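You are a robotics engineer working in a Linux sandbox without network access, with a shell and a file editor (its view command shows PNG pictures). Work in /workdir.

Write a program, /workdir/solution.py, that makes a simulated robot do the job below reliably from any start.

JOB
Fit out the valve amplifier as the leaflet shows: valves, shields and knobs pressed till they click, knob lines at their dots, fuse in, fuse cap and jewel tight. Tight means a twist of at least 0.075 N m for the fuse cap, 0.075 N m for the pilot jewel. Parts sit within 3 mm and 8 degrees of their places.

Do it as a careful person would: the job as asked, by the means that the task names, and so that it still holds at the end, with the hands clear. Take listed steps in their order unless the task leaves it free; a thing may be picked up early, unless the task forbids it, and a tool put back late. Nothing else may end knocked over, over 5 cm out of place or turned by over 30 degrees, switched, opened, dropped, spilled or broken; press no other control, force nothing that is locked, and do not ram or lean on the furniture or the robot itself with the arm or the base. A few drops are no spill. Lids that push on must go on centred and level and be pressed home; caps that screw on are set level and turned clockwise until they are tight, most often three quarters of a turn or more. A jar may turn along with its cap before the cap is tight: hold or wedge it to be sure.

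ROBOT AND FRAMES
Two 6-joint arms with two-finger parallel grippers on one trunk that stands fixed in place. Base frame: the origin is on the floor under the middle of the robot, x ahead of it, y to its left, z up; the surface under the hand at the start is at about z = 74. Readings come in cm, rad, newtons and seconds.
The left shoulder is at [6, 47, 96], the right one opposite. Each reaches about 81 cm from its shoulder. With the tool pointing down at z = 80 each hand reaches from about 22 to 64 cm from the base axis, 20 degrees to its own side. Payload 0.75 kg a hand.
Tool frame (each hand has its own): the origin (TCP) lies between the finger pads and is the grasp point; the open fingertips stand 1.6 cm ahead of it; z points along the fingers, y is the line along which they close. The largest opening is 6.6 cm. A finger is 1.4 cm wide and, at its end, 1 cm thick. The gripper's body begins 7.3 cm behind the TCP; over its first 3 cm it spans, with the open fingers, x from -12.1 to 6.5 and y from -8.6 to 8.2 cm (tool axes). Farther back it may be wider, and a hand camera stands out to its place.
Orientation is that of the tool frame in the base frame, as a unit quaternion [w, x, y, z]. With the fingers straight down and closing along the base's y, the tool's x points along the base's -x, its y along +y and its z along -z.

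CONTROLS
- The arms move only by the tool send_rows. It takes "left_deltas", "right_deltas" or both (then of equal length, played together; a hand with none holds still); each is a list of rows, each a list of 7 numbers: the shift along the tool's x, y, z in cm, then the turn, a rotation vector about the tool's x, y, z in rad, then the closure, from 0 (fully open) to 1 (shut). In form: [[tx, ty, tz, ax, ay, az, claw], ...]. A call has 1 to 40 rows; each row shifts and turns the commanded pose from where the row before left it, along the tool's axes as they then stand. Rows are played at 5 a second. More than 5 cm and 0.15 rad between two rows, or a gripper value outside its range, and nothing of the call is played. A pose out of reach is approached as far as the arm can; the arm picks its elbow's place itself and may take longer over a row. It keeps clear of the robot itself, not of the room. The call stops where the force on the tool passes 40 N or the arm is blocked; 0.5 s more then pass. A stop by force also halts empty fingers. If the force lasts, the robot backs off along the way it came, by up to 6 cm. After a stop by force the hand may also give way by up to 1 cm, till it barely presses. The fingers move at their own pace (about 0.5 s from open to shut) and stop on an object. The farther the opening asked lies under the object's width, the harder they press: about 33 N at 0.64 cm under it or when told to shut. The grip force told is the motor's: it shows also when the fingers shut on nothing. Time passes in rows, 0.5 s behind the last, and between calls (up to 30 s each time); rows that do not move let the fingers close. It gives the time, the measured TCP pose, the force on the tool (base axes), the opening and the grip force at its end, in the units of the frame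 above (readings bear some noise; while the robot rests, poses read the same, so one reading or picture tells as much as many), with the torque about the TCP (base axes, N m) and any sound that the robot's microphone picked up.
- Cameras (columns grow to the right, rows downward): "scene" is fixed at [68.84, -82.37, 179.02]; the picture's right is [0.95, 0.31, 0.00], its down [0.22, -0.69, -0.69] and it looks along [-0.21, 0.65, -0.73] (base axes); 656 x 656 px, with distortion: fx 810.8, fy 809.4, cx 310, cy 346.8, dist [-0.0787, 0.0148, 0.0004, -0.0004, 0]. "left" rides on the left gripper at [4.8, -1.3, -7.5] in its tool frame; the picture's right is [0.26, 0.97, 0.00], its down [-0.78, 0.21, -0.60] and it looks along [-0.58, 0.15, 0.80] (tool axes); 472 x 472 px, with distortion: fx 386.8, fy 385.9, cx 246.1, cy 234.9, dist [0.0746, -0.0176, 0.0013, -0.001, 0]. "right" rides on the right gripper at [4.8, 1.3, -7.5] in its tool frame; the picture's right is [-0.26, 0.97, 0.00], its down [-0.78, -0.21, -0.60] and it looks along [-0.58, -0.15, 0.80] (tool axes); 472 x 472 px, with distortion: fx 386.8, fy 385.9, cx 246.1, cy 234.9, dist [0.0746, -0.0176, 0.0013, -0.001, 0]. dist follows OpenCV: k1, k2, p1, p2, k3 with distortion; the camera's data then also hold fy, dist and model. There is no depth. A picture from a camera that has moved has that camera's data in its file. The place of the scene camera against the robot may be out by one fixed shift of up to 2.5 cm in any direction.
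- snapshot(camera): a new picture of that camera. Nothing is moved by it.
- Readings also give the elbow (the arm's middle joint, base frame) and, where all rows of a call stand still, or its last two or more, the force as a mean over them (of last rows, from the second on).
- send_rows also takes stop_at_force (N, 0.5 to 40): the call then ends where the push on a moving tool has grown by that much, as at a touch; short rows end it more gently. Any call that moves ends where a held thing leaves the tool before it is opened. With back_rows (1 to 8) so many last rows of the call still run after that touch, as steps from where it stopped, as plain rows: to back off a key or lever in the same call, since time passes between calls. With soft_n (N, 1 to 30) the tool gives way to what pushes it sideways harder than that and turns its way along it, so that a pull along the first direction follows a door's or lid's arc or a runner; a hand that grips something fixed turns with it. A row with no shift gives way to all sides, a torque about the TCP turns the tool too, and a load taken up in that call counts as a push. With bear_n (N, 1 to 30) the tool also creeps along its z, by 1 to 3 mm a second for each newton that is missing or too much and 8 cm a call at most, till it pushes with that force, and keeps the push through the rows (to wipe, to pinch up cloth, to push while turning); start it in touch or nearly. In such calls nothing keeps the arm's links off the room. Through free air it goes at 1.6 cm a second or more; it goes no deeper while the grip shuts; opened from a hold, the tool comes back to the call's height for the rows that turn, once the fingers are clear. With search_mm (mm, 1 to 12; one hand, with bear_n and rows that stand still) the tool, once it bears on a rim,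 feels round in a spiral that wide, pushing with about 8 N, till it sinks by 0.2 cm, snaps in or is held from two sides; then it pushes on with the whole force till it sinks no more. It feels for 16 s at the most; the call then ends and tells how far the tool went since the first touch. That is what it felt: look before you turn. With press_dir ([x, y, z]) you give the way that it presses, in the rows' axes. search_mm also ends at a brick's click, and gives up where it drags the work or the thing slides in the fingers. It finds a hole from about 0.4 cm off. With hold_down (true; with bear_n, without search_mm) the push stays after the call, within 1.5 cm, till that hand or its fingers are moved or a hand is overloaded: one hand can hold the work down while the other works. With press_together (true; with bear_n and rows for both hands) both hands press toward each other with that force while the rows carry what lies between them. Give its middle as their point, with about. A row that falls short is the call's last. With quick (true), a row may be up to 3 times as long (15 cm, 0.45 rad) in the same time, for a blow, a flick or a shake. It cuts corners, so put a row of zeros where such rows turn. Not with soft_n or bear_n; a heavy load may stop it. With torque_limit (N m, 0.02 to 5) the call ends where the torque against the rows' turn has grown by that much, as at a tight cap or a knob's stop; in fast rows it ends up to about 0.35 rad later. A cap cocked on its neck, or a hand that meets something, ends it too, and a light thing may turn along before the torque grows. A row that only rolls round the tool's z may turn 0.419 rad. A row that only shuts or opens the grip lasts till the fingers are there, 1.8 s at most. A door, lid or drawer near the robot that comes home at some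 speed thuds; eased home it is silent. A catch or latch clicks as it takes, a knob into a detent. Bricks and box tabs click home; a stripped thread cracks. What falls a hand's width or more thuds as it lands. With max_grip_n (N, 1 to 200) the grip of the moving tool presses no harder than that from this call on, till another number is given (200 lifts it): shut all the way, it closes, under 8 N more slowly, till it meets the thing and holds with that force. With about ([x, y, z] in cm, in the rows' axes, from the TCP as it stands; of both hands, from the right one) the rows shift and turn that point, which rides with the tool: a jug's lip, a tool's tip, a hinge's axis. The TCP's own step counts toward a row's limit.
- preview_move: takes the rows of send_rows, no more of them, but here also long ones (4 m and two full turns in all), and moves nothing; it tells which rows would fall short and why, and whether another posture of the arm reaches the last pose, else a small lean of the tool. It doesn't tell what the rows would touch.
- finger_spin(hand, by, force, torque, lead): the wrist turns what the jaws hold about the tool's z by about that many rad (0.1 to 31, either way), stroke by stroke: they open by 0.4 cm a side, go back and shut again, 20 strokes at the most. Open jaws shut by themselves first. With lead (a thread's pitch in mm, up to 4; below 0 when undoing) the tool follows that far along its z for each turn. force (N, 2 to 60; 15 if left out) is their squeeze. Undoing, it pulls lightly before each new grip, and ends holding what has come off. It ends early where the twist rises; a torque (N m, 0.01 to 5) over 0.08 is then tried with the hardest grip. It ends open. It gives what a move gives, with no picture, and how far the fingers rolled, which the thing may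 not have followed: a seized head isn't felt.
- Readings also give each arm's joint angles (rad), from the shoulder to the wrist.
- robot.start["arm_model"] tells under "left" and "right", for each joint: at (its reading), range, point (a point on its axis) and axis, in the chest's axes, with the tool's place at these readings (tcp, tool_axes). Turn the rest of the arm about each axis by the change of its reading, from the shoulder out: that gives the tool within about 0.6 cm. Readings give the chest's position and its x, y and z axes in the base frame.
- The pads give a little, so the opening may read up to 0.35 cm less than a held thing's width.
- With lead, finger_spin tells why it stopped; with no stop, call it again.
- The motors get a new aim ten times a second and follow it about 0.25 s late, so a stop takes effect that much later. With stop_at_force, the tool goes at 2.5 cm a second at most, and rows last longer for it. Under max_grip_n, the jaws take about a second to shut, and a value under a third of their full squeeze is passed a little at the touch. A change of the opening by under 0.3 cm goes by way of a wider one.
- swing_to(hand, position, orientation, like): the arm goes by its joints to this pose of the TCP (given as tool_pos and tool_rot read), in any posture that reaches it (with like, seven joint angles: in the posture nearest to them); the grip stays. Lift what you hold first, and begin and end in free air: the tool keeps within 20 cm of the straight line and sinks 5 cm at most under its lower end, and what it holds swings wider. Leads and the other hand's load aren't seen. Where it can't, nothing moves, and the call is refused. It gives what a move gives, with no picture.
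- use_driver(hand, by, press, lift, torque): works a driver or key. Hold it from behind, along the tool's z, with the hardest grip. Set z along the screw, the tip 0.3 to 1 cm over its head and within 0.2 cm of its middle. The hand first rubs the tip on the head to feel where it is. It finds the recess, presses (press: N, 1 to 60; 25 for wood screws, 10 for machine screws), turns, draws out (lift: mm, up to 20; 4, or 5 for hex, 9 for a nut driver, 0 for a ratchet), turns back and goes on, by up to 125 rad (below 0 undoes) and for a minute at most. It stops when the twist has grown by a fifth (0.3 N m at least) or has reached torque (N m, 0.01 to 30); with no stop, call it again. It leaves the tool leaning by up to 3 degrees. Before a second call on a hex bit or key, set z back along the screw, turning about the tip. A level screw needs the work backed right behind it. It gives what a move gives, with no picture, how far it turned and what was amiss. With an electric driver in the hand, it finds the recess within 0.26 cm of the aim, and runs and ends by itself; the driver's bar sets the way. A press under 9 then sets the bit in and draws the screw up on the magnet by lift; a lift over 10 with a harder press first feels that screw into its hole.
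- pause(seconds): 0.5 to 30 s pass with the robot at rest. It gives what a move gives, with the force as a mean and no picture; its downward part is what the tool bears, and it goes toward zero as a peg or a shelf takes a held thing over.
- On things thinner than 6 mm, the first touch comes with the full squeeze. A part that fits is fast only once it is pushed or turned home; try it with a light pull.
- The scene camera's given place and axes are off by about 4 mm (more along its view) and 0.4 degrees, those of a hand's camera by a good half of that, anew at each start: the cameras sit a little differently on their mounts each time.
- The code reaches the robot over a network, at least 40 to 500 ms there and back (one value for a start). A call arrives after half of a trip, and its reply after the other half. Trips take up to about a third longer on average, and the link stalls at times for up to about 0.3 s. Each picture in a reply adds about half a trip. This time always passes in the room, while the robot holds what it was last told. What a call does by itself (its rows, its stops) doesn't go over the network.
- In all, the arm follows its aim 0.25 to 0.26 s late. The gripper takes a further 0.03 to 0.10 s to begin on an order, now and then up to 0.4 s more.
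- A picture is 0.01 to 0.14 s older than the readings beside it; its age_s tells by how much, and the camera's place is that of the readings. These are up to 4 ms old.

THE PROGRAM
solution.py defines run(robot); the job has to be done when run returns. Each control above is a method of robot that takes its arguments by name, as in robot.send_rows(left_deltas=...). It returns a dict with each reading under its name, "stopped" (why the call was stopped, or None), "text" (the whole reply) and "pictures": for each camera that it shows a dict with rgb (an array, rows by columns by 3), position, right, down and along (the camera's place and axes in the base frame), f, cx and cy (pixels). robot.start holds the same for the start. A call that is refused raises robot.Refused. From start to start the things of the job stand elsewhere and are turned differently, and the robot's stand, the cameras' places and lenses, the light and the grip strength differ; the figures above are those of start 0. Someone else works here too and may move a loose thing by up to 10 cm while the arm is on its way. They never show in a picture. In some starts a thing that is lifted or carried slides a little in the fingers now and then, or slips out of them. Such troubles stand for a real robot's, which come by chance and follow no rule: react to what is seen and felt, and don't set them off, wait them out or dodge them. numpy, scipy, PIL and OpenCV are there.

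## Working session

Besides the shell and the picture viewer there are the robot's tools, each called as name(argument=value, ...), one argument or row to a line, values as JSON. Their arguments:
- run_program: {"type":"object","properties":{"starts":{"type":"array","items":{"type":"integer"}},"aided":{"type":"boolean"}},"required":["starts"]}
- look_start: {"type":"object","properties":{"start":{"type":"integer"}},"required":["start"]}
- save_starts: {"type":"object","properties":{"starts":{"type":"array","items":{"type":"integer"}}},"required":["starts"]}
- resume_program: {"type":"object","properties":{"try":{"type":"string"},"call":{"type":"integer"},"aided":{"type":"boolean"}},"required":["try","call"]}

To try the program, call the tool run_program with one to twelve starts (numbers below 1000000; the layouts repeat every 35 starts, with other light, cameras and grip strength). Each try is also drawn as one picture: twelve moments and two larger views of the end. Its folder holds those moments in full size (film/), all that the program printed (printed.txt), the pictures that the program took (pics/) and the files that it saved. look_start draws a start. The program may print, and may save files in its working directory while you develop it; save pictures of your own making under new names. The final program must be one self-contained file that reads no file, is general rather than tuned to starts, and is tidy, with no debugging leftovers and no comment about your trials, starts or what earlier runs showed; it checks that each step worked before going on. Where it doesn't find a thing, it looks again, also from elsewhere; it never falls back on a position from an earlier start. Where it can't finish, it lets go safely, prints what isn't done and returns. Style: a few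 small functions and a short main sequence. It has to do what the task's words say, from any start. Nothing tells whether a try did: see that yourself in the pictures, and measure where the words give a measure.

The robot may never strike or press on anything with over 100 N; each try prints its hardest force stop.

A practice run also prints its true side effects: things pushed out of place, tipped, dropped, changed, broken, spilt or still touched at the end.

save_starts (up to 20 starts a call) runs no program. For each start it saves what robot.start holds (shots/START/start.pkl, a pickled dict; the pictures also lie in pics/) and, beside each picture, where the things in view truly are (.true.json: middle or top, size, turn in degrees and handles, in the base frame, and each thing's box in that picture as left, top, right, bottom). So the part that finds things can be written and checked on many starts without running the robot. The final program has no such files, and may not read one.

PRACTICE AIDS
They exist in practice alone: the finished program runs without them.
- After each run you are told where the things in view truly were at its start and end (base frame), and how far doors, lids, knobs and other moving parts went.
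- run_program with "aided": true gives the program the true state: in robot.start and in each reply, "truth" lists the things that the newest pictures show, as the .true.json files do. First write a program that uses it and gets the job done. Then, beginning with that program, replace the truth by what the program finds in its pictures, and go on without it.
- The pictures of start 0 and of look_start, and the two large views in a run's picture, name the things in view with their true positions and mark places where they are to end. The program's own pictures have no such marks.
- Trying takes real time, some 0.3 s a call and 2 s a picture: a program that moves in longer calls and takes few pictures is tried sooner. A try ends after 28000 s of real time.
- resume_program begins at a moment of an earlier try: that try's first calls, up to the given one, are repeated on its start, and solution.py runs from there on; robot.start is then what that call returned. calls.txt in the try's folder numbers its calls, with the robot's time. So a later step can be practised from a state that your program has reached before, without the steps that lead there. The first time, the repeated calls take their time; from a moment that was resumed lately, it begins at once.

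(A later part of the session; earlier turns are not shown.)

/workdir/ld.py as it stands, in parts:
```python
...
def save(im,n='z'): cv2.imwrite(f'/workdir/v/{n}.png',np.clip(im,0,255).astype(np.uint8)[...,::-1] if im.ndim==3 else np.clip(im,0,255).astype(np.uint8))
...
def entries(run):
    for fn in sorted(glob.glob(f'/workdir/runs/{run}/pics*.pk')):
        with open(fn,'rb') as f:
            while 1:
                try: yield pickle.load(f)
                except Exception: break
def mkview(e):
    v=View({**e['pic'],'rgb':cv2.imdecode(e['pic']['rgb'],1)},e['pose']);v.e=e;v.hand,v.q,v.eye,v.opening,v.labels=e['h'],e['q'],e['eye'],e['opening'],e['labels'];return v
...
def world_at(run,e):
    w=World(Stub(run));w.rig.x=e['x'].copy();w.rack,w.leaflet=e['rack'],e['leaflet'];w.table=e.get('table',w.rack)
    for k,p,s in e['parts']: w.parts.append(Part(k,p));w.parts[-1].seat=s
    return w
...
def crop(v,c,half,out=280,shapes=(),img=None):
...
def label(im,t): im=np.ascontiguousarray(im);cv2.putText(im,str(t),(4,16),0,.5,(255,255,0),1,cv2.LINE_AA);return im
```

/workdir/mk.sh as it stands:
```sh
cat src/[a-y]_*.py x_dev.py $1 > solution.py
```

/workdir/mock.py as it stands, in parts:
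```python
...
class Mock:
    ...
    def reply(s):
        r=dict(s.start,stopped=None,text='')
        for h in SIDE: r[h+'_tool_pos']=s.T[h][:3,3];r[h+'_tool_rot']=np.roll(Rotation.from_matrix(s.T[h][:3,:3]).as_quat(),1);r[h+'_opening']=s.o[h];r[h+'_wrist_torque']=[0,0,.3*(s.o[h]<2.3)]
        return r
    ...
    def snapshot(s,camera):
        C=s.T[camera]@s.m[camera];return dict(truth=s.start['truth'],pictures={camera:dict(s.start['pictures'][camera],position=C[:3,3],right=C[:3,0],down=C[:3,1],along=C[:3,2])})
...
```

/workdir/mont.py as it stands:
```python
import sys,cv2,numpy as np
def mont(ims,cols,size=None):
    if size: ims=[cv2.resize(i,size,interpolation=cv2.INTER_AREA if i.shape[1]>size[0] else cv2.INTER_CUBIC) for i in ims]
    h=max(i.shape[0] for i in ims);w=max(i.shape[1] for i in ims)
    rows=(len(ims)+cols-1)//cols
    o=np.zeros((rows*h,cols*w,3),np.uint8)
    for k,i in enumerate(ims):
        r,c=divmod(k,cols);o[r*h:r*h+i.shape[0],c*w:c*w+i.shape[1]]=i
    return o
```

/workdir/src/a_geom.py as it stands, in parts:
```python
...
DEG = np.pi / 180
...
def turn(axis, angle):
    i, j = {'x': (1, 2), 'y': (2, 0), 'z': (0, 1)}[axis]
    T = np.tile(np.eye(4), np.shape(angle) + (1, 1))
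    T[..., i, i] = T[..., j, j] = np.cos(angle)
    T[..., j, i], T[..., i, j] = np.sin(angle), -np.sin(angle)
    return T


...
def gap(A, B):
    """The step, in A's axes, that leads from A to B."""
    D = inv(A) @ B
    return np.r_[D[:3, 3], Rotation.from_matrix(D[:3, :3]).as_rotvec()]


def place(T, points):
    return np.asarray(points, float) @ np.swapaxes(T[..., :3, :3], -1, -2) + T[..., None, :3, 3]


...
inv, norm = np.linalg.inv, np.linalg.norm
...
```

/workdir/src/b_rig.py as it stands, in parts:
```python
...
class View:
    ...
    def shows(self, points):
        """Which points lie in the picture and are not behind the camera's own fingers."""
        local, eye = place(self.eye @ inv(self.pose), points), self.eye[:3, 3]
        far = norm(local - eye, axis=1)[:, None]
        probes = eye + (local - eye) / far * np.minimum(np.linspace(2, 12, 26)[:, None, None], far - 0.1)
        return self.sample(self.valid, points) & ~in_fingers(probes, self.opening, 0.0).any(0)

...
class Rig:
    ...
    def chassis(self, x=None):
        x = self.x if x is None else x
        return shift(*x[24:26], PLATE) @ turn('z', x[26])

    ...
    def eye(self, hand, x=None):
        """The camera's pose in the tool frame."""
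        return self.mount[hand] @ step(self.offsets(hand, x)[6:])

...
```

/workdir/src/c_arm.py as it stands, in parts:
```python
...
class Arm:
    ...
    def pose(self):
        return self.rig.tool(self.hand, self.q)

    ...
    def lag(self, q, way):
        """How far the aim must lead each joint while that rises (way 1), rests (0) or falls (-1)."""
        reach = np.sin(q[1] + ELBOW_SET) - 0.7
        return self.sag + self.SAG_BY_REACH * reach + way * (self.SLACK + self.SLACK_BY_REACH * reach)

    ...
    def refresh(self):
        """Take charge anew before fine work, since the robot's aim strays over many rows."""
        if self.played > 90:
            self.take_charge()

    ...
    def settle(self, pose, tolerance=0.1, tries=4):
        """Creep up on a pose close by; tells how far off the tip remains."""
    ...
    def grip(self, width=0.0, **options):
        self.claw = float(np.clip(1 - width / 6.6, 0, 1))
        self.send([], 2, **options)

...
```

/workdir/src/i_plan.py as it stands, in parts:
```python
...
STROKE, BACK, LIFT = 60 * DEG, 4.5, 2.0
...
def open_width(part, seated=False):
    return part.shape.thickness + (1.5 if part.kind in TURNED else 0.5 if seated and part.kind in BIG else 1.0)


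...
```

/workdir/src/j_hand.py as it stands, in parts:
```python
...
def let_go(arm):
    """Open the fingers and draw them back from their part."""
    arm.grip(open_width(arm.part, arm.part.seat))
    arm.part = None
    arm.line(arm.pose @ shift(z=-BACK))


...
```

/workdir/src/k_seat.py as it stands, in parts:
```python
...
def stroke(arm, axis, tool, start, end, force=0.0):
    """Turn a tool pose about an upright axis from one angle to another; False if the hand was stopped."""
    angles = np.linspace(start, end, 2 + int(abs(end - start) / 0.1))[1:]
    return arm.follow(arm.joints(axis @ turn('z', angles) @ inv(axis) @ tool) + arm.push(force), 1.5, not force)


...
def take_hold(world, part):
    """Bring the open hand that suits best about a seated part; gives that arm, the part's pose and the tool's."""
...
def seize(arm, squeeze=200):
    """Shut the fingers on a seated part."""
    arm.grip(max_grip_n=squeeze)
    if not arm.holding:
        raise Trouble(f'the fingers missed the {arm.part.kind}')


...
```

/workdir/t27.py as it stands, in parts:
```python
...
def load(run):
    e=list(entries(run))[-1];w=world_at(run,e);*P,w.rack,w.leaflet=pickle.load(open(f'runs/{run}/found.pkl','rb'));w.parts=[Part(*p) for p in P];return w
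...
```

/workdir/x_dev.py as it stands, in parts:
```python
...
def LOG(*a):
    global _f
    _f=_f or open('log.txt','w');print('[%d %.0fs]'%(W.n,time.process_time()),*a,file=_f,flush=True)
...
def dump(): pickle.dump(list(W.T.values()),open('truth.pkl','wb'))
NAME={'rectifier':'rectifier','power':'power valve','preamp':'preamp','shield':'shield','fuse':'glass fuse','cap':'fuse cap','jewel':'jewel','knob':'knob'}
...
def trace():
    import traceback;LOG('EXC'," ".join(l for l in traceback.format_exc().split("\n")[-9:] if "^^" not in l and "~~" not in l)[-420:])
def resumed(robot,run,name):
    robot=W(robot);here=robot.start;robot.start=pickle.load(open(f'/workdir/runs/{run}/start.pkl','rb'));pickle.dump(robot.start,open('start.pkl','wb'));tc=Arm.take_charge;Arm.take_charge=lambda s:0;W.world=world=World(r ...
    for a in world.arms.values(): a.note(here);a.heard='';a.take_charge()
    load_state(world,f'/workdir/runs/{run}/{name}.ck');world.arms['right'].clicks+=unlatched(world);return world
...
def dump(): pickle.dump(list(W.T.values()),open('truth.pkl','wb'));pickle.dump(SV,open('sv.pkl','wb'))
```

```bash
cd /workdir && cat src/a_geom.py src/b_rig.py src/f_move.py
```

```text
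"""Fit out the valve amplifier. Lengths are in cm, angles in rad, poses are 4 x 4 matrices."""
from collections import Counter, namedtuple
from contextlib import suppress
from copy import copy
from functools import cached_property

import cv2
import numpy as np
from scipy.ndimage import gaussian_filter1d, map_coordinates, maximum_filter, maximum_filter1d, minimum_filter1d
from scipy.sparse.csgraph import dijkstra
from scipy.spatial.transform import Rotation

DEG = np.pi / 180
UP = np.array([0.0, 0.0, 1.0])


# ---------------------------------------------------------------- geometry

def shift(x=0.0, y=0.0, z=0.0):
    T = np.tile(np.eye(4), np.broadcast(x, y, z).shape + (1, 1))
    T[..., 0, 3], T[..., 1, 3], T[..., 2, 3] = x, y, z
    return T


def turn(axis, angle):
    i, j = {'x': (1, 2), 'y': (2, 0), 'z': (0, 1)}[axis]
    T = np.tile(np.eye(4), np.shape(angle) + (1, 1))
    T[..., i, i] = T[..., j, j] = np.cos(angle)
    T[..., j, i], T[..., i, j] = np.sin(angle), -np.sin(angle)
    return T


def step(v):
    """The pose that shifts by v[:3] and turns by the rotation vector v[3:]."""
    T = shift(*v[:3])
    T[:3, :3] = cv2.Rodrigues(np.array(v[3:], float))[0]
    return T


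def gap(A, B):
    """The step, in A's axes, that leads from A to B."""
    D = inv(A) @ B
    return np.r_[D[:3, 3], Rotation.from_matrix(D[:3, :3]).as_rotvec()]


def place(T, points):
    return np.asarray(points, float) @ np.swapaxes(T[..., :3, :3], -1, -2) + T[..., None, :3, 3]


def grid(*axes):
    return np.stack(np.meshgrid(*axes, indexing='ij'), -1).reshape(-1, len(axes))


def unit(v):
    return v / norm(v)


def wrap(angle):
    return (angle + np.pi) % (2 * np.pi) - np.pi


inv, norm = np.linalg.inv, np.linalg.norm


# ---------------------------------------------------------------- kinematics

SIDE = {'left': -1, 'right': 1}
UPPER_ARM, FOREARM, HAND, ELBOW_SET = 30.587, 30.0, 19.975, 0.196
JOINT_MIN = np.array([-3.05, -1.815, 0.035, -3.05, -1.83, -3.05])
JOINT_MAX = np.array([3.05, 1.222, 3.107, 3.05, 2.2, 3.05])


def shoulder(hand):
    return np.array([6.0, -47.0 * SIDE[hand], 96.0])


def forward(hand, q):
    s, q = SIDE[hand], np.moveaxis(q, -1, 0)
    return (shift(*shoulder(hand)) @ turn('z', s * q[0]) @ turn('y', q[1] + ELBOW_SET) @ shift(z=UPPER_ARM)
            @ turn('y', q[2] - ELBOW_SET) @ shift(z=FOREARM) @ turn('z', s * q[3]) @ turn('y', q[4])
            @ turn('z', s * q[5]) @ shift(z=HAND))


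def inverse(hand, T):
    """Joint angles for tool poses; an arm that falls short comes out stretched straight."""
    s, wrist = SIDE[hand], T[..., :3, 3] - HAND * T[..., :3, 2] - shoulder(hand)
    far, waist = norm(wrist, axis=-1), np.arctan2(wrist[..., 1], wrist[..., 0])
    bend = np.arccos(np.clip((far ** 2 - UPPER_ARM ** 2 - FOREARM ** 2) / (2 * UPPER_ARM * FOREARM), -1, 1))
    lean = np.arccos(wrist[..., 2] / far) - np.arctan2(FOREARM * np.sin(bend), UPPER_ARM + FOREARM * np.cos(bend))
    M = turn('y', -lean - bend) @ turn('z', -waist) @ T
    return np.stack([s * waist, lean - ELBOW_SET, bend + ELBOW_SET, s * np.arctan2(M[..., 1, 2], M[..., 0, 2]),
                     np.arccos(np.clip(M[..., 2, 2], -1, 1)), s * np.arctan2(M[..., 2, 1], -M[..., 2, 0])], -1)


def read_pose(reply, hand):
    T = shift(*reply[hand + '_tool_pos'])
    T[:3, :3] = Rotation.from_quat(np.roll(reply[hand + '_tool_rot'], -1)).as_matrix()
    return T


def camera_pose(picture):
    T = shift(*picture['position'])
    T[:3, :3] = Rotation.from_matrix(np.c_[picture['right'], picture['down'], picture['along']]).as_matrix()
    return T


# ---------------------------------------------------------------- the gripper's body

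PAD = shift(0.37, 0, 1.0)
FINGER = np.array([[-7.5, -2.5, 3.0, 0.6, 2.7], [-5.0, -2.4, 2.9, 0.6, 2.7], [-3.0, -1.7, 2.3, 0.35, 2.4],
                   [0.0, -0.8, 1.4, 0.0, 0.9], [1.68, -0.1, 0.93, 0.0, 0.15]])  # z, x from, x to, y from, y to
BLOCKS = [([-2.5, -7.7, -10.3], [2.8, 7.7, -7.3]), ([3.4, -2.6, -9.2], [6.5, 2.6, -6.4]),
          ([-12.1, -2.6, -14.0], [-4.0, 2.6, -9.5]), ([-3.3, -3.3, -23.0], [3.3, 3.3, -11.0])]
BODY = np.concatenate([grid(*(np.linspace(a, b, 2 + int((b - a) / 2.2)) for a, b in zip(*block))) for block in BLOCKS])


def finger_section(z):
    return [np.interp(z, FINGER[:, 0], FINGER[:, i]) for i in range(1, 5)]


def hand_points(opening):
    """Points that outline the gripper, and the room that each of them needs."""
    z, across, out, side = grid([1.68, 1.0, 0.2, -0.8, -2, -3.2, -4.5, -6], [0, 0.5, 1], [0, 1], [-1, 1]).T
    x0, x1, y0, y1 = finger_section(z)
    points = np.r_[np.c_[x0 + across * (x1 - x0), side * (opening / 2 + y0 + out * (y1 - y0)), z], BODY]
    return points, np.interp(points[:, 2], [-8, -3, 1.68], [0.5, 0.3, 0.1])


def in_fingers(points, opening, margin):
    x, y, z = np.moveaxis(points, -1, 0)
    (x0, x1, y0, y1), y = finger_section(z), abs(y) - opening / 2
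    return (z < 1.68 + margin) & (x > x0 - margin) & (x < x1 + margin) & (y > y0 - margin / 3) & (y < y1 + margin)


# ---------------------------------------------------------------- cameras and calibration

TABLE, PLATE = 74.0, 79.7
LABELS = [('PILOT', -11.21, -7.89, 2.36), ('GAIN', -6.21, -7.89, 1.98), ('BASS', -1.69, -7.89, 2.21),
          ('MIDDLE', 2.81, -7.89, 3.18), ('TREBLE', 7.29, -7.89, 3.36), ('VOLUME', 11.77, -7.89, 3.46),
          ('FUSE', -11.0, -2.19, 2.11), ('PRE 1', -4.21, -2.09, 2.38), ('PRE 2', 2.84, -2.09, 2.33),
          ('PRE 3', 9.86, -2.09, 2.33), ('RECT', -4.2, 3.13, 2.19), ('POWER', 0.78, 3.13, 3.01),
          ('POWER', 5.58, 3.13, 3.01)] + [('.', -6.2 + 4.5 * i, -3.95, 0.54) for i in range(5)]


class View:
    """A picture, freed of its lens distortion, together with the best known pose of its camera."""
    WAYS = 12

    def __init__(self, picture, pose):
        self.pose, self.size = pose, len(picture['rgb'])
        self.lens = np.array([[picture['f'], 0, picture['cx']], [0, picture['fy'], picture['cy']], [0, 0, 1]])
        u, v = cv2.initUndistortRectifyMap(self.lens, np.array(picture['dist'], float), None, self.lens,
                                           (self.size, self.size), cv2.CV_32FC1)
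        self.rgb = cv2.remap(picture['rgb'], u, v, cv2.INTER_CUBIC, borderMode=cv2.BORDER_REPLICATE)
        self.valid = np.pad(((np.minimum(u, v) > 2) & (np.maximum(u, v) < self.size - 3))[1:-1, 1:-1], 1)

    def moved(self, pose):
        twin = copy(self)
        twin.pose = pose
        return twin

    def pixels(self, points, pose=None):
        pose = self.pose if pose is None else pose
        h = (points - pose[:3, 3]) @ pose[:3, :3] @ self.lens.T
        return h[..., :2] / np.maximum(h[..., 2:], 0.1)

    def sample(self, image, points, *layer):
        u, v = np.moveaxis(np.clip(self.pixels(points), 0, self.size - 1).astype(int), -1, 0)
        return image[(*layer, v, u)]

    def flat(self, image, frame, half_x, half_y, scale):
        """The image as it lies on the xy plane of a frame, with scale pixels to the cm."""
        nx, ny = round(half_x * scale), round(half_y * scale)
        warp = self.lens @ (inv(self.pose) @ frame)[:3, [0, 1, 3]] @ [[1, 0, -nx], [0, 1, -ny], [0, 0, scale]]
        return cv2.warpPerspective(image, warp, (2 * nx + 1, 2 * ny + 1), flags=cv2.WARP_INVERSE_MAP | 1)

    def shows(self, points):
        """Which points lie in the picture and are not behind the camera's own fingers."""
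        local, eye = place(self.eye @ inv(self.pose), points), self.eye[:3, 3]
        far = norm(local - eye, axis=1)[:, None]
        probes = eye + (local - eye) / far * np.minimum(np.linspace(2, 12, 26)[:, None, None], far - 0.1)
        return self.sample(self.valid, points) & ~in_fingers(probes, self.opening, 0.0).any(0)

    @cached_property
    def free(self):
        """The pixels that show the room rather than the fingers."""
        cover = np.zeros((self.size, self.size), np.uint8)
        for side in (-1, 1):
            corners = [(x, side * (self.opening / 2 + y), z) for z, *xy in FINGER[1:] for x in xy[:2] for y in xy[2:]]
            cv2.fillConvexPoly(cover, cv2.convexHull(np.int32(self.pixels(np.array(corners), self.eye))), 1)
        return self.valid & (maximum_filter(cover, 11) == 0)

    @cached_property
    def edges(self):
        """For each direction, how far a pixel stands out as a sharp edge (0 to 255)."""
        image, (x, y) = np.sqrt(self.rgb.astype(np.float32) + 20), np.meshgrid(*[np.arange(-5, 6)] * 2)
        maps = []
        for angle in np.arange(self.WAYS) * np.pi / self.WAYS:
            across, along = x * np.cos(angle) + y * np.sin(angle), y * np.cos(angle) - x * np.sin(angle)
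            kernel = across * np.exp(-across ** 2 / 1.5 - along ** 2 / 10)
            slope = cv2.filter2D(image, -1, kernel / (kernel * across).sum())
            slope = np.sqrt(cv2.transform(slope * slope, np.ones((1, 3))))
            maps.append(np.clip(slope / (cv2.GaussianBlur(slope, (0, 0), 3.0) + 0.04) - 0.9, 0, 1.7) * 150)
        return np.array(maps, np.uint8)

    @cached_property
    def coarse(self):
        """The edges, widened, and less what any direction would find there."""
        wide = maximum_filter(self.edges, (1, 5, 5))
        return np.int8((wide - 0.8 * wide.mean(0)) / 2) * self.free

    @cached_property
    def busy(self):
        return maximum_filter(cv2.blur(self.edges.max(0), (5, 5)), 25) > 60

    def across(self, points, ways):
        """Pixels of edge points, the edges' normals in the picture and the numbers of their directions."""
        uv = self.pixels(points)
        normal = (self.pixels(points + 0.02 * ways) - uv)[:, ::-1] * [1, -1]
        normal /= norm(normal, axis=1)[:, None] + 1e-12
        return uv, normal, np.rint(np.arctan2(normal[:, 1], normal[:, 0]) / np.pi * self.WAYS).astype(int) % self.WAYS


def lettering(text, width, scale):
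    """A label of the chassis as a flat picture."""
    ink = np.zeros((120, 600), np.uint8)
    if text == '.':
        cv2.circle(ink, (60, 60), 50, 255, -1)
    cv2.putText(ink, text, (20, 80), cv2.FONT_HERSHEY_SIMPLEX, 2.0, 255, 8)
    x, y, w, h = cv2.boundingRect(ink)
    ink = cv2.resize(ink[y:y + h, x:x + w][::-1], (round(width * 100), 54 if text == '.' else 60))
    ink = cv2.GaussianBlur(np.pad(ink, 60).astype(np.float32), (0, 0), 50 / scale + 2)
    size = [2 * round(half * scale) + 1 for half in (width / 2 + 0.2, 0.5)]
    warp = np.c_[np.eye(2) * 100 / scale, (np.array(ink.shape[::-1]) - 1) / 2 - (np.array(size) - 1) * 50 / scale]
    return cv2.warpAffine(ink, warp, size, flags=cv2.WARP_INVERSE_MAP | cv2.INTER_LINEAR)


def best_match(image, pattern):
    """Score and offset from the middle, in pixels, of the best match of a pattern."""
    grain = np.random.default_rng(0).normal(0, 0.004, image.shape).astype(np.float32)
    score = np.pad(cv2.matchTemplate(image + grain, pattern, cv2.TM_CCOEFF_NORMED), 1, constant_values=-1)
    j, i = np.unravel_index(score.argmax(), score.shape)
    fine = [(a - c) / (2 * (a - 2 * b + c) - 1e-9) for a, b, c in (score[j, i - 1:i + 2], score[j - 1:j + 2, i])]
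    return score[j, i], np.array([i, j]) + fine - (np.array(score.shape[::-1]) - 1) / 2


def find_board(view, image, pattern, height, scale, around):
    """Score and pose (x, y, yaw) of a flat pattern anywhere within 36 cm of a point."""
    found = []
    for yaw in np.arange(-180, 180, 3) * DEG:
        frame = shift(*around[:2], height) @ turn('z', yaw)
        score, offset = best_match(view.flat(image, frame, 36, 36, scale), pattern)
        found.append((score, np.r_[place(frame, [np.r_[offset / scale, 0]])[0, :2], yaw]))
    return max(found, key=lambda f: f[0])


def redness(rgb):
    red, green, _ = cv2.split(np.float32(rgb))
    return np.clip((red - green) / (red + green + 12), 0.05, 0.3) - 0.1


def plate_pattern(scale):
    x, y = np.meshgrid(np.arange(-15.5, 15.51, 1 / scale), np.arange(-10.5, 10.51, 1 / scale))
    red = ((abs(x) < 14) & (abs(y) < 9) & ~((y > 2.5) & (abs(x) > 7.8))).astype(np.float32)
    for _, lx, ly, width in LABELS:
        red[(abs(x - lx) < width / 2) & (abs(y - ly) < 0.35)] = 0.2
    for sx, sy in [(0.8, 5.8), (5.6, 5.8), (-4.2, 0.2), (2.8, 0.2), (9.8, 0.2), (-11, -0.4)]:
        red[np.hypot(x - sx, y - sy) < 1.7] = 0
    return cv2.GaussianBlur(red, (0, 0), 1)


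def find_labels(view, chassis, reach):
    """Places on the chassis and pixels of the labels seen within reach of where they are expected."""
    red, green, _ = cv2.split(np.float32(view.rgb))
    white, scale, found = np.minimum((green + 6) / (red + 12), 1), 10 if reach > 0.6 else 25, []
    for text, x, y, width in LABELS:
        frame = chassis @ shift(x, y)
        ends = view.pixels(place(frame, [[-width / 2, 0, 0], [width / 2, 0, 0]]))
        if ends.min() < 10 or ends.max() > view.size - 11 or (text == '.' and reach > 0.6):
            continue
        patch = view.flat(white, frame, width / 2 + 0.2 + reach, 0.5 + reach, scale)
        score, offset = best_match(patch, lettering(text, width, scale))
        if score > (0.85 if text == '.' else 0.62) and abs(offset).max() < reach * scale - 1:
            found.append([x, y, 0, *view.pixels(place(frame, [np.r_[offset / scale, 0]]))[0], score])
    return np.array(found).reshape(-1, 6)


def solve(residual, x, spread, rounds=6):
    """Robust Gauss-Newton fit about a prior x with covariance spread: result, covariance, residuals."""
    prior, stiff, x = x, inv(spread), x.copy()
    for k in range(rounds):
        r = residual(x)
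        J = np.array([residual(x + d) - r for d in np.eye(len(x)) * 1e-4]).T / 1e-4
        weight = 1 / (1 + (r / max(2.0, 2 * np.median(abs(r)))) ** 2)
        H = J.T * weight @ J + stiff
        x -= np.linalg.solve(H, J.T @ (weight * r) + stiff @ (x - prior))
    return x, inv(H), residual(x)


class Rig:
    """Kalman estimate of each arm's joint offsets and camera mount, and of the chassis pose."""
    ARM = np.r_[0.02, 0.03, 0.03, 0.04, 0.06, 0.04, [0.2] * 3, [0.006] * 3]
    CREEP = np.r_[0.01, 0.01, 0.0005]
    SHOT = np.r_[[0.03] * 3, [0.0015] * 3]

    def __init__(self, start):
        self.mount = {h: inv(read_pose(start, h)) @ camera_pose(start['pictures'][h]) for h in SIDE}
        self.x, self.spread = np.zeros(27), np.diag(np.r_[self.ARM, self.ARM, self.CREEP] ** 2)

    def offsets(self, hand, x=None):
        return (self.x if x is None else x)[12 * (hand == 'right'):][:12]

    def chassis(self, x=None):
        x = self.x if x is None else x
        return shift(*x[24:26], PLATE) @ turn('z', x[26])

    def tool(self, hand, q, x=None):
        return forward(hand, q + self.offsets(hand, x)[:6])

    def eye(self, hand, x=None):
        """The camera's pose in the tool frame."""
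        return self.mount[hand] @ step(self.offsets(hand, x)[6:])

    def view(self, hand, picture, opening):
        q = inverse(hand, camera_pose(picture) @ inv(self.mount[hand]))
        view = View(picture, self.tool(hand, q) @ self.eye(hand))
        view.hand, view.q, view.eye, view.opening, view.labels = hand, q, self.eye(hand), opening, 0
        return view

    def match(self, view, pose, reaches):
        """Fit the estimate to the labels found from a guess of the view's pose; the first result counts them."""
        n, chassis = len(self.x), self.chassis()
        spread = np.diag(np.r_[np.zeros(24), self.CREEP, self.SHOT] ** 2)
        spread[:n, :n] += self.spread

        def camera(x):
            return self.tool(view.hand, view.q, x) @ self.eye(view.hand, x) @ step(x[n:])

        for reach in reaches:
            found = find_labels(view.moved(pose), chassis, reach)
            if len(found) < (4 if reach > 0.6 else 2):
                return 0, None, None, None
            x, after, misses = solve(lambda x: (view.pixels(place(self.chassis(x), found[:, :3]), camera(x))
                                                - found[:, 3:5]).ravel() / 0.3, np.r_[self.x, np.zeros(6)], spread)
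            pose, chassis = camera(x), self.chassis(x)
        good = int((norm(misses.reshape(-1, 2), axis=1) < 4).sum())
        view.shot=x[n:]/self.SHOT  #DBG
        return good * (good >= 0.6 * len(found)), x[:n], after[:n, :n], pose

    def learn(self, view, wide=False):
        """Refine the estimate and the view's pose by the labels in it; wide searches for labels that are far off."""
        best = 0, None, None, None
        for pan in sorted(grid(*[np.arange(-10, 11, 5) * DEG] * 2), key=norm)[:25 if wide else 1]:
            found = self.match(view, view.pose @ step([0, 0, 0, *pan, 0]), (1.8, 0.8, 0.4) if wide else (0.4,))
            best = max(best, found, key=lambda f: f[0])
            if best[0] >= 11:
                break
        if best[0] >= (8 if wide else 2):
            view.labels, self.x, self.spread, view.pose = best
        return view.labels


# ---------------------------------------------------------------- getting about

SAFE_HEIGHT = 85.0  # no loose part stands taller


class Trouble(Exception):
    """A step did not work out."""


def strain(q):
    """How awkward postures are; infinite where the arm can't take them."""
    bend, margin = q[..., 2] - ELBOW_SET, np.minimum(q - JOINT_MIN, JOINT_MAX - q).min(-1)
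    cost = (0.3 * q[..., 3] ** 2 + 0.04 * q[..., 5] ** 2 + 4 * np.maximum(0.6 - bend, 0)
            + 3 * np.maximum(0.45 - q[..., 4], 0) + 20 * np.maximum(0.12 - margin, 0))
    return np.where((bend > 0.22) & (margin > 0.015) & (q[..., 4] > 0.14) & (abs(q[..., 3]) < 1.9), cost, np.inf)


def moved_by(arm, pose, way):
    """The pose shifted, and drawn toward the shoulder as far as the arm's length demands."""
    pose = shift(*way) @ pose
    wrist = pose[:3, 3] - HAND * pose[:3, 2] - shoulder(arm.hand)
    return shift(*wrist * min(0.0, 60.3 / norm(wrist) - 1)) @ pose


def load_points(arm):
    if arm.part is None:
        return None
    shape = arm.part.shape
    angle, height = grid(np.arange(6) * np.pi / 3, np.linspace(0, shape.height, 4)).T
    return place(arm.hold, np.c_[shape.radius * np.cos(angle), shape.radius * np.sin(angle), height])


def way_out(world, arm, pose, opening):
    """Poses that lead straight from a pose to above everything: upward if there is room, else the roomiest way."""
    slant, bearing = (grid([25, 50, 70], np.arange(0, 360, 30)) * DEG).T
    load, options = load_points(arm), []
    for way in [UP, -pose[:3, 2], *(turn('z', bearing) @ turn('y', slant))[:, :3, 2]]:
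        poses = np.array([moved_by(arm, pose, way * far) for far in np.arange(0, 36, 1.2)])
        clear = world.slack(poses, opening, arm.part, SAFE_HEIGHT, load) > 0.8
        poses = poses[:clear.argmax() + 1 if clear.any() else None]
        room = np.minimum(world.slack(poses, opening, arm.part, TABLE, load), 0.4)
        worst = (room[1:].min(initial=0.4) + room.mean()) / 2
        options.append((worst - 0.15 * (1 - way[2]) - 9 * (not clear.any()), -len(options), poses))
        if options[0][0] > 0.35:
            break
    return max(options)[2]


def find_path(world, arm, goal, opening):
    """Postures that lead up from where the hand is, across over everything, and down to the goal."""
    load, home, wide = load_points(arm), arm.joints(home_pose(arm.hand)), max(arm.opening, opening)
    others = [box(other.pose, [-13, -10, -26], [8, 10, 3]) for other in world.arms.values() if other is not arm]
    ends = way_out(world, arm, arm.pose, arm.opening), way_out(world, arm, goal, opening)

    def room(path):
        steps = np.concatenate([np.linspace(a, b, 2 + int(abs(b - a).max() / 0.05)) for a, b in zip(path, path[1:])])
        return world.slack(arm.rig.tool(arm.hand, steps), wide, arm.part, SAFE_HEIGHT, load, others).min()

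    options = []
    for via, extra in grid([0, 1], [0, 2, 4, 7]):
        up, down = (list(arm.joints(np.array([*poses, *(moved_by(arm, poses[-1], 1.5 * UP * (i + 1)) for i in range(extra))])))
                    for poses in ends)
        across = [up[-1]] + [np.r_[home[:5], (up[-1][5] + down[-1][5]) / 2]] * via + [down[-1]]
        options.append((min(room(across), 0.7), -len(options), up[1:], across[1:], down[-2::-1]))
        if options[-1][0] >= 0.7:
            break
    spare, _, *path = max(options)
    if spare < min(0.0, world.slack(arm.pose, wide, arm.part, TABLE)) - 0.3:
        raise Trouble('no free way')
    return path


def travel(world, arm, goal, opening=None):
    for other in world.arms.values():
        if other is not arm and norm(other.pose[:3, 3] - home_pose(other.hand)[:3, 3]) > 4:
            go(world, other, home_pose(other.hand))
    go(world, arm, goal, opening)


def go(world, arm, goal, opening=None):
    """Take the hand to a pose; with opening, set its fingers once it is up and clear."""
    up, across, down = find_path(world, arm, goal, opening or arm.opening)
    arrived = not up or arm.follow(up, 1.5, rest=0)
    if opening:
        arm.claw = 1 - opening / 6.6
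    if not (arrived and arm.follow(across, 3.0 if arm.part else 4.0) and (not down or arm.follow(down, 1.5))):
        raise Trouble('the arm was stopped on its way')


def home_pose(hand):
    return shift(25, -36 * SIDE[hand], 107) @ turn('z', 30 * DEG * SIDE[hand]) @ turn('y', np.pi)


def look_at(world, target, distance, earlier=(), hands=SIDE, wide=False, tilt=27 * DEG):
    """Take a picture of a point from a new direction; wide is for calibrating, with the wrist in a new posture."""
    slant, bearing, roll = (grid([5, 18, 30, 42, 54], np.arange(0, 360, 30), np.arange(0, 360, 20)) * DEG).T
    cameras = (shift(*target) @ turn('z', bearing) @ turn('y', slant) @ shift(z=distance) @ turn('x', np.pi)
               @ turn('z', roll) @ turn('x', -10 * DEG))
    rays = target + (cameras[:, :3, 3] - target) * np.linspace(0.15, 0.7, 10)[:, None, None]
    base, options = 3 * (slant - tilt) ** 2 + 4 * (clearance(world.solids(), rays).min(0) < 0.8), []
    for view in earlier:
        near = norm(cameras[:, :3, 3] - target - distance * unit(view.pose[:3, 3] - target), axis=1) / distance
        base = base + 3 * np.exp(-(near / 0.45) ** 2)
    for hand in hands:
        arm, poses = world.arms[hand], cameras @ inv(world.rig.eye(hand))
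        q = arm.joints(poses)
        cost = base + 0.5 * strain(q) + 0.1 * abs(q - arm.q).sum(-1)
        for view in earlier:
            cost = cost + 3 * wide * (view.hand == hand) * np.exp(-((q - view.q)[:, 3:] ** 2).sum(-1))
        best = np.argsort(cost)[:150]
        free = world.slack(poses[best], 6.6, None, SAFE_HEIGHT) > 1.0
        options += [(cost[i], i, arm.hand, poses[i]) for i in best[free] if cost[i] < np.inf][:1]
    if not options:
        return look_at(world, target, distance + 3, earlier, hands, wide, tilt) if distance < 29 else None
    *_, hand, pose = min(options, key=lambda option: option[0])
    travel(world, world.arms[hand], pose, 6.6)
    return world.arms[hand].look(wide)
```

```bash
cd /workdir && export OMP_NUM_THREADS=1 && grep -h HEARD runs/05*/log.txt | awk '{print $4,$5}' | sort | uniq -c; for r in runs/051*; do echo $r; grep -h twists $r/log.txt | head -2 | awk '{s="";for(i=NF-8;i<=NF;i++){split($i,a,"[:/]");s=s" "a[2]};print NF-3 ":" s}'; done | paste - - -; cat > t103.py <<'E'
from ld import *
ims=[]
for run in sorted(glob.glob('runs/%s*'%sys.argv[1])):
    run=run[5:];E=list(entries(run))[-12:];w=world_at(run,E[-1]);c=place(w.rig.chassis(),[[-11,-3,1.5]])[0]
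    V=[mkview(e) for e in E];V=[v for v in V if v.shows(np.array([c+d for d in np.r_[np.eye(3),-np.eye(3)]*3])).all()] or V
    v=min(V,key=lambda v:norm(v.pose[:3,3]-c));ims.append(label(crop(v,c,6,300),run[4:]))
save(mont(ims,4))
E
python t103.py 051
```

```text
      3 pop 
    317 snap 
runs/051_start39	22: 0 9 3 18 23 23 28 30 26	22: 3 0 3 10 26 25 35 21 19
runs/051_start54	26: 23 2 3 4 -1 17 12 17 11	24: -2 12 -3 8 7 5 13 12 10
runs/051_start56	22: 37 4 3 34 28 30 39 24 21	22: 6 8 7 27 18 28 27 23 26
runs/051_start57	22: 12 17 0 46 20 27 28 19 15	22: 9 8 4 13 29 32 35 23 33
runs/051_start58	22: 8 8 11 53 22 29 32 34 14	22: 0 4 9 31 25 29 24 22 27
runs/051_start60	22: 4 14 0 24 32 33 29 31 26	22: 3 6 0 24 11 18 16 18 24
runs/051_start61	22: 37 16 24 33 53 23 27 41 30	runs/051_start62
22: 17 14 6 39 22 20 26 17 27	22: 6 -1 4 22 13 8 16 26 14	runs/051_start65
22: 6 16 15 51 45 22 21 36 36	22: 7 3 9 12 28 19 39 31 22	runs/051_start66
22: 4 16 18 37 33 41 43 39 26	22: 1 6 10 17 13 13 18 15 15	runs/051_start67
22: 22 23 10 47 28 37 34 43 48	22: 2 2 9 19 15 25 21 22 31	runs/051_start69
22: 4 35 19 18 18 28 25 17 41	22: 11 7 9 20 17 19 19 22 19	
```

View /workdir/v/z.png

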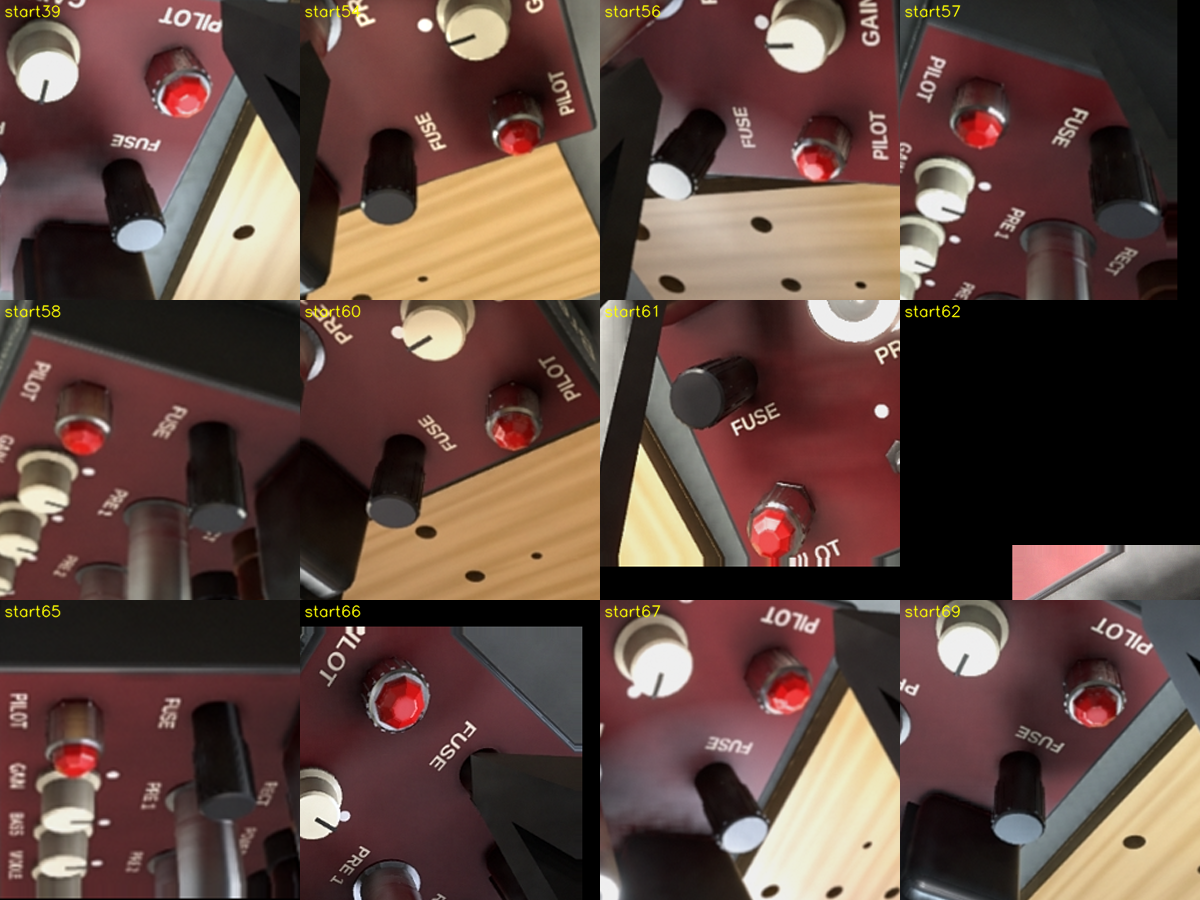

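```bash
cd /workdir && export OMP_NUM_THREADS=1 && grep -h "twists\|take " runs/051_start54/log.txt | head -4; cat > t104.py <<'E'
import pickle,sys,numpy as np
np.set_printoptions(linewidth=200,suppress=True,precision=2)
for run in sys.argv[1:]:
    S=pickle.load(open(f'runs/{run}/sv.pkl','rb'));out=[]
    for a,b,c in zip(S,S[1:],S[2:]):
        if b['by'][:2]==['follow','stroke'] and a['by'][:2]==['grip','seize'] and b['part'] in('cap','jewel'):
            out.append((b['part'],a['T'][2],b['T'][2],c['T'][2],(b['aims'][-1]-b['q'])*1000))
    for k in('cap','jewel'):
        o=[x for x in out if x[0]==k];print(run,k)
        for j,n in((1,'shut'),(2,'end '),(3,'open')): print(' ',n,' '.join('%3d'%(100*x[j]) for x in o))
        for j in (3,4,5): print('  lag%d'%j,' '.join('%3d'%(x[4][j]) for x in o))
E
python t104.py 051_start54 051_start57 051_start66; grep -h "grip_force\|grip force" runs/051_start54/calls.txt | head -2; head -5 runs/051_start54/calls.txt | cut -c1-200
```

```text
[804 143s] take right 22 y90 3 [-1.  0. -0.]
[934 144s] twists 59:10/1/0 59:0/0/0 59:0/1/-0 59:-1/1/0 59:0/0/-0 59:29/0/-0 59:5/1/-0 59:-6/0/-0 59:9/0/0 59:26/0/-0 59:4/0/-0 59:0/1/1 59:2/0/0 59:9/1/-1 59:24/1/1 59:8/1/-1 59:7/1/-0 29:23/1/-0 29:2/1/-0 29:3/1/-1 29:4/1/-1 29:-1/2/-2 29:17/2/-1 29:12/1/-1 29:17/1/-1 29:11/1/-1
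[979 150s] take right 0 y90 5 [-1.  0. -0.]
[1116 151s] twists 60:8/0/0 59:-8/1/-1 60:6/1/-0 60:3/0/-1 60:3/1/-2 59:1/1/-1 60:6/1/-1 60:8/0/-1 59:3/1/-0 60:-3/1/-1 59:7/1/-1 59:4/1/-1 59:-3/0/-0 60:-1/0/-1 60:0/1/-2 60:-2/1/-1 59:12/1/-1 29:-3/1/-0 29:8/1/-1 29:7/1/-1 30:5/1/-0 29:13/1/-1 29:12/1/-1 29:10/1/-2
051_start54 cap
  shut  -3   6  -7   3  -2  -8  -1  11   8   8   3  15  12   5  -4  -6  -6   3   8  -7  -5   2  -2  -1   8   7
  end   17   9  11   4  12  16  11  10   8  12  12  13  13  19  13  14  19  20  11  11  17   0  14  19  14  14
  open   7   9  11   6  12 -13   6  16  -1 -14   7  13  11  10 -11   6  12  -3   9   7  13   1  -3   7  -3   3
  lag3  -6  -1  -4   0  -1  -3  -7  -1  -5  -6   0  -6  -2  -3  -5  -2   2   1   3  -2  -2   0  -2   2  -2   0
  lag4   6  14  10  12   8   9  11  11   6  13  16   8  10  10   3  13  14   0   5   3   0  -1   2   8   0   8
  lag5   8   2   9  -1   2   5   8   1  10  11   4  11   4   3  10   4   0   5   1   9  15   3   7   9   6   8
051_start54 jewel
  shut   0  -7  -1   2   1   4   0   2   6   4   2   2   6   2  -3   2   7   2   1  10   4   5   4  -1
  end   11   1   4   2   0   3   9   6   4  -3  10   0  -1  -1   4   3  12   7  14  13   6  15  15  18
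  open   3   9  -2  -1  -3   1   2  -2   1   0   3  -4   2   0   4   5   0  11   6   6   1   2   3   7
  lag3   3   4   3   5   6   0   5   3   0   2   3   0   2   2   1   2   2   8   4   0   3   4   1   1
  lag4  -6   0  -4  -5  -1   3   0  -5  -4   0  -9  -9  -7  -4  -4  -8  -4   0  -3   2   2  -3  -2   0
  lag5   5   6   7   6   0   8   1   7   1   3   9   0   2  -1   3   1   1   5  12  12   6   4  15  17
051_start57 cap
  shut  -7  -9  -6  -5  -6   6  -9 -13 -12  -7   5  -8  -8 -11   8  -6   9 -10  -2  -5  -3 -10
  end    7   6   9   6  10   7  10   9   7   7   6   8   8   6  10  -6  38  25  24  24  24  12
  open  -4  -8  -7 -10  -7  -9 -10  -9  -8   7  -8  -8  -5  -6  -7  -5  -8   5  -4  -5   5  -3
  lag3  -6 -12  -9  -6  -5  -5  -3  -7   1 -12  -4  -5  -8 -10  -8 -13  -4  -3  -7   0  -8   1
  lag4  -2   0   4  15   0   3   4   0   2   3   2   5   4   0  12   6  -1   0   7  -5  -2   0
  lag5   1   4   6   1  -3   3   6   5  -3  11  -2  -2   0   3   4   9  17  20  21  15  23   6
051_start57 jewel
  shut  -4  -2  -2  -6   1   2   3   2  -1  -3   4   2  -2  -3   1  -3   1   0  -1  -5  -5  -4
  end    0   6   7   6  11   6   2   6   3   4   6   5   5   5   6   2   6  33  31  33  26  32
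  open   0   2  -2  -1  -2   2   1   3  -1  -4  -3  -2  -3  -4  -2  -2  -7   4  -1  -2   3  -1
  lag3  -2   4   1  -1  -2   0   0   0   0   4   0   0   1   0  -1   0  -2   3   0   2   4   3
  lag4  -2   3  -2   5   0   0  -1  -4   0   4   0   0  -3   1  -4   1  -5  -8   0   3  -2  -2
  lag5   7   8   5   9  10   7   4   9  11   0   3   6   2   7  11   7  12  26  26  24  14  21
051_start66 cap
  shut -15 -16 -19  -2 -22 -18   8 -19 -14 -13   0 -23 -19  -9 -17 -18 -17   5   5   4   8 -18
  end   14  20  23  17  18  21  22  12  23  19  18  21  24  19  19  22  42  33  39  44  37  38
  open -13 -20   7 -14   2  11 -14 -17  -1   2 -19 -15   3  14   3   4   5   0  -2   1  -2  12
  lag3   2   5   0   3  -4  -1   2   1  -4   2   4   0   0   0  -5   4   2  -6  -2  -2  -2   6
  lag4  18  10   8   6   7   7  14  15   5  10   9   1   5  17  -3  15   3   8   4  11   6  10
  lag5  -6 -11   4 -10   0 -10  -7  -3   3  -7  -8  -6  -7  -7  -3  -6   4  16   9  15  14   1
051_start66 jewel
  shut  -6  -9  -7  -9  -7  -7  -2  -8  -9  -1  -1   8  -4  -4   4   0   6  -6  -3  -4  -4  -8
  end    7   5   1   9   2   6   6  -2   8   2   5  10   5   6   7   3  19  13  12  14  14  14
  open   2   0   0   4   1  -4   4   1   0   0  -1  -2   3   4   1  -7   2   0  -1  -4  -1  -1
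  lag3 -10  -8 -12  -7  -5 -10  -6  -3  -8   0  -9  -5  -5  -4  -7  -6  -7  -2  -5  -2  -1  -1
  lag4   4   2   6   4  12  -1   8   2   9   7  13  16  10  10   7   8   1  -2   3   0   2   0
  lag5  11   5  14   9   3  11  10   0  13  -3  15   8   4   7  10  12  10   7  18  11  14  12
1 0.9 s swing_to
2 1.7 s swing_to
3 4.7 s send_rows
4 7.0 s send_rows
5 7.1 s snapshot
```

```bash
cd /workdir && export OMP_NUM_THREADS=1 && tail -3 runs/051_start54/calls.txt && awk '/===== 10 /{f=1} /===== 12/{f=0} f' runs/051_start54/log.txt | grep "peck\|pull\|grip" | cut -c1-100; cat > e23.py <<'E'


def run(robot):
    world=resumed(robot,'051_start54','s16x')
    try:
      for kind in ('cap','jewel'):
        part=[p for p in world.parts if p.kind==kind][0]
        arm,axis,tool=take_hold(world,part)
        def yaw():
            r=arm.robot.snapshot(camera=arm.hand);t=[t for t in r.get('truth',[]) if NAME[kind] in t['name']]
            return (t[0]['yaw'],t[0]['centre'][2]) if t else len(r.get('truth',[]))
        def tw(angle,squeeze=200,limit=None,force=3.0,pace=1.5):
            arm.refresh()
            now = inv(axis) @ arm.pose @ inv(tool) @ axis
            stroke(arm, axis, tool, np.arctan2(now[1, 0], now[0, 0]), -angle / 2)
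            arm.settle(axis @ turn('z', -angle / 2) @ inv(axis) @ tool)
            if squeeze: seize(arm, squeeze)
            g=arm.reply[arm.hand+'_grip_force'];before=arm.pose;snd=arm.send
            if limit: arm.send=lambda aims,rest=1,**o: snd(aims,rest,**(dict(torque_limit=limit) if len(aims) else {}))
            ok=stroke(arm, axis, tool, -angle / 2, angle / 2, force)
            if limit: del arm.send
            T=arm.reply[arm.hand + '_wrist_torque'][2];went=norm(gap(before,arm.pose)[3:])/DEG;lag=(arm.aim-arm.q)*1000
            arm.grip(open_width(arm.part))
            LOG(kind,'a%d sq%s lim%s F%s'%(angle/DEG,squeeze,limit,force),'grip',g,'ok',ok,'went %.0f'%went,'T %.2f/%.2f'%(T,arm.reply[arm.hand + '_wrist_torque'][2]),'lag',lag[3:].round(),yaw(),arm.heard)
        LOG(kind,yaw())
        for i in range(3): tw(-STROKE/2)
        for i in range(2): tw(-STROKE)
        for lim in (0.08,0.15,0.25,0.4): tw(-STROKE,200,lim);tw(-STROKE,0,lim,1e-6)
        for i in range(2): tw(STROKE)
        for lim in (0.08,): tw(-STROKE/2,200,lim)
        for sq in (4,4,4,4,6,6,8,8,12,12,20,20,200,200): tw(-STROKE/2,sq)
        let_go(arm)
    except Exception: trace()
    finally: dump()
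E
sh mk.sh e23.py
```

```text
1330 2633.2 s send_rows
1331 2635.1 s send_rows
1332 2639.0 s send_rows
[688 138s] grip 1.98 skew 0 [ 0. -0.  1.] [-0.  0.  0.]
[720 141s] grip 2.02 skew 0 [ 1.  0. -1.] [-1.  1.  0.]
[743 142s] peck 0 0,0,5 
[754 142s] peck 1 -1,-0,5 
[764 142s] peck 2 2,-0,9 
[773 142s] peck 3 1,-0,9 
[785 142s] peck 4 -0,-1,8 
[795 143s] peck 5 -0,0,5 
[797 143s] pull -0.01
[950 147s] grip 2.04 skew 0 [ 0. -0.  0.] [-1. -0. -0.]
[970 150s] peck 0 -0,1,3 
[972 150s] pull 0.02
```

resume_program(
  try="051_start54",
  call=1332,
  aided=true,
)

```text
start 54: the program ran to its end; ended at 3358 s after 385 calls; force stops 1, the hardest at 40 N; side effects: none; picture: runs/052_start54/film.png
truly, at the start (base frame, cm): amplifier chassis middle [53.2, -19.0, 79.7], turned -49.0 degrees; glass fuse middle [39.6, 4.0, 76.0], turned -45.0 degrees; rectifier valve middle [62.1, 9.1, 78.6], turned -162.0 degrees; power valve middle [44.9, 28.6, 75.6], turned 8.0 degrees; power valve middle [49.8, 14.1, 78.4], turned -45.0 degrees; preamp valve middle [39.0, 11.3, 77.6], turned -45.0 degrees; valve shield middle [42.4, 14.7, 78.7], turned -45.0 degrees; preamp valve middle [43.0, 7.4, 77.6], turned -45.0 degrees; valve shield middle [46.4, 10.7, 78.7], turned -45.0 degrees; preamp valve middle [47.0, 3.4, 77.6], turned -45.0 degrees; valve shield middle [50.3, 6.8, 78.7], turned -45.0 degrees; pointer knob middle [25.4, 5.0, 74.8], turned 143.0 degrees; pointer knob middle [30.4, -6.8, 74.8], turned -126.0 degrees; pointer knob middle [36.8, -6.8, 76.4], turned -45.0 degrees; pointer knob middle [32.2, 4.5, 76.4], turned -45.0 degrees; pointer knob middle [36.2, 0.6, 76.4], turned -45.0 degrees
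truly, at the end (base frame, cm): amplifier chassis middle [53.2, -19.1, 79.7], turned -49.0 degrees; glass fuse middle [45.7, -10.9, 81.2], turned -42.0 degrees; rectifier valve middle [54.8, -12.1, 84.4], turned 164.0 degrees; power valve middle [60.8, -19.8, 84.6], turned -76.0 degrees; power valve middle [58.1, -15.9, 83.7], turned 119.0 degrees; preamp valve middle [50.6, -15.8, 82.8], turned -61.0 degrees; valve shield middle [50.6, -15.8, 83.0], turned -35.0 degrees; preamp valve middle [55.3, -21.8, 83.0], turned -74.0 degrees; valve shield middle [32.5, -7.1, 76.2], turned 176.0 degrees; preamp valve middle [59.7, -26.4, 82.7], turned -50.0 degrees; valve shield middle [59.7, -26.3, 83.0], turned 12.0 degrees; pointer knob middle [25.5, 5.6, 74.8], turned 144.0 degrees; pointer knob middle [30.2, -6.7, 74.8], turned -125.0 degrees; pointer knob middle [47.6, -21.6, 80.7], turned -49.0 degrees; pointer knob middle [50.6, -25.0, 80.8], turned -49.0 degrees; pointer knob middle [47.2, -17.1, 80.6], turned -47.0 degrees
```

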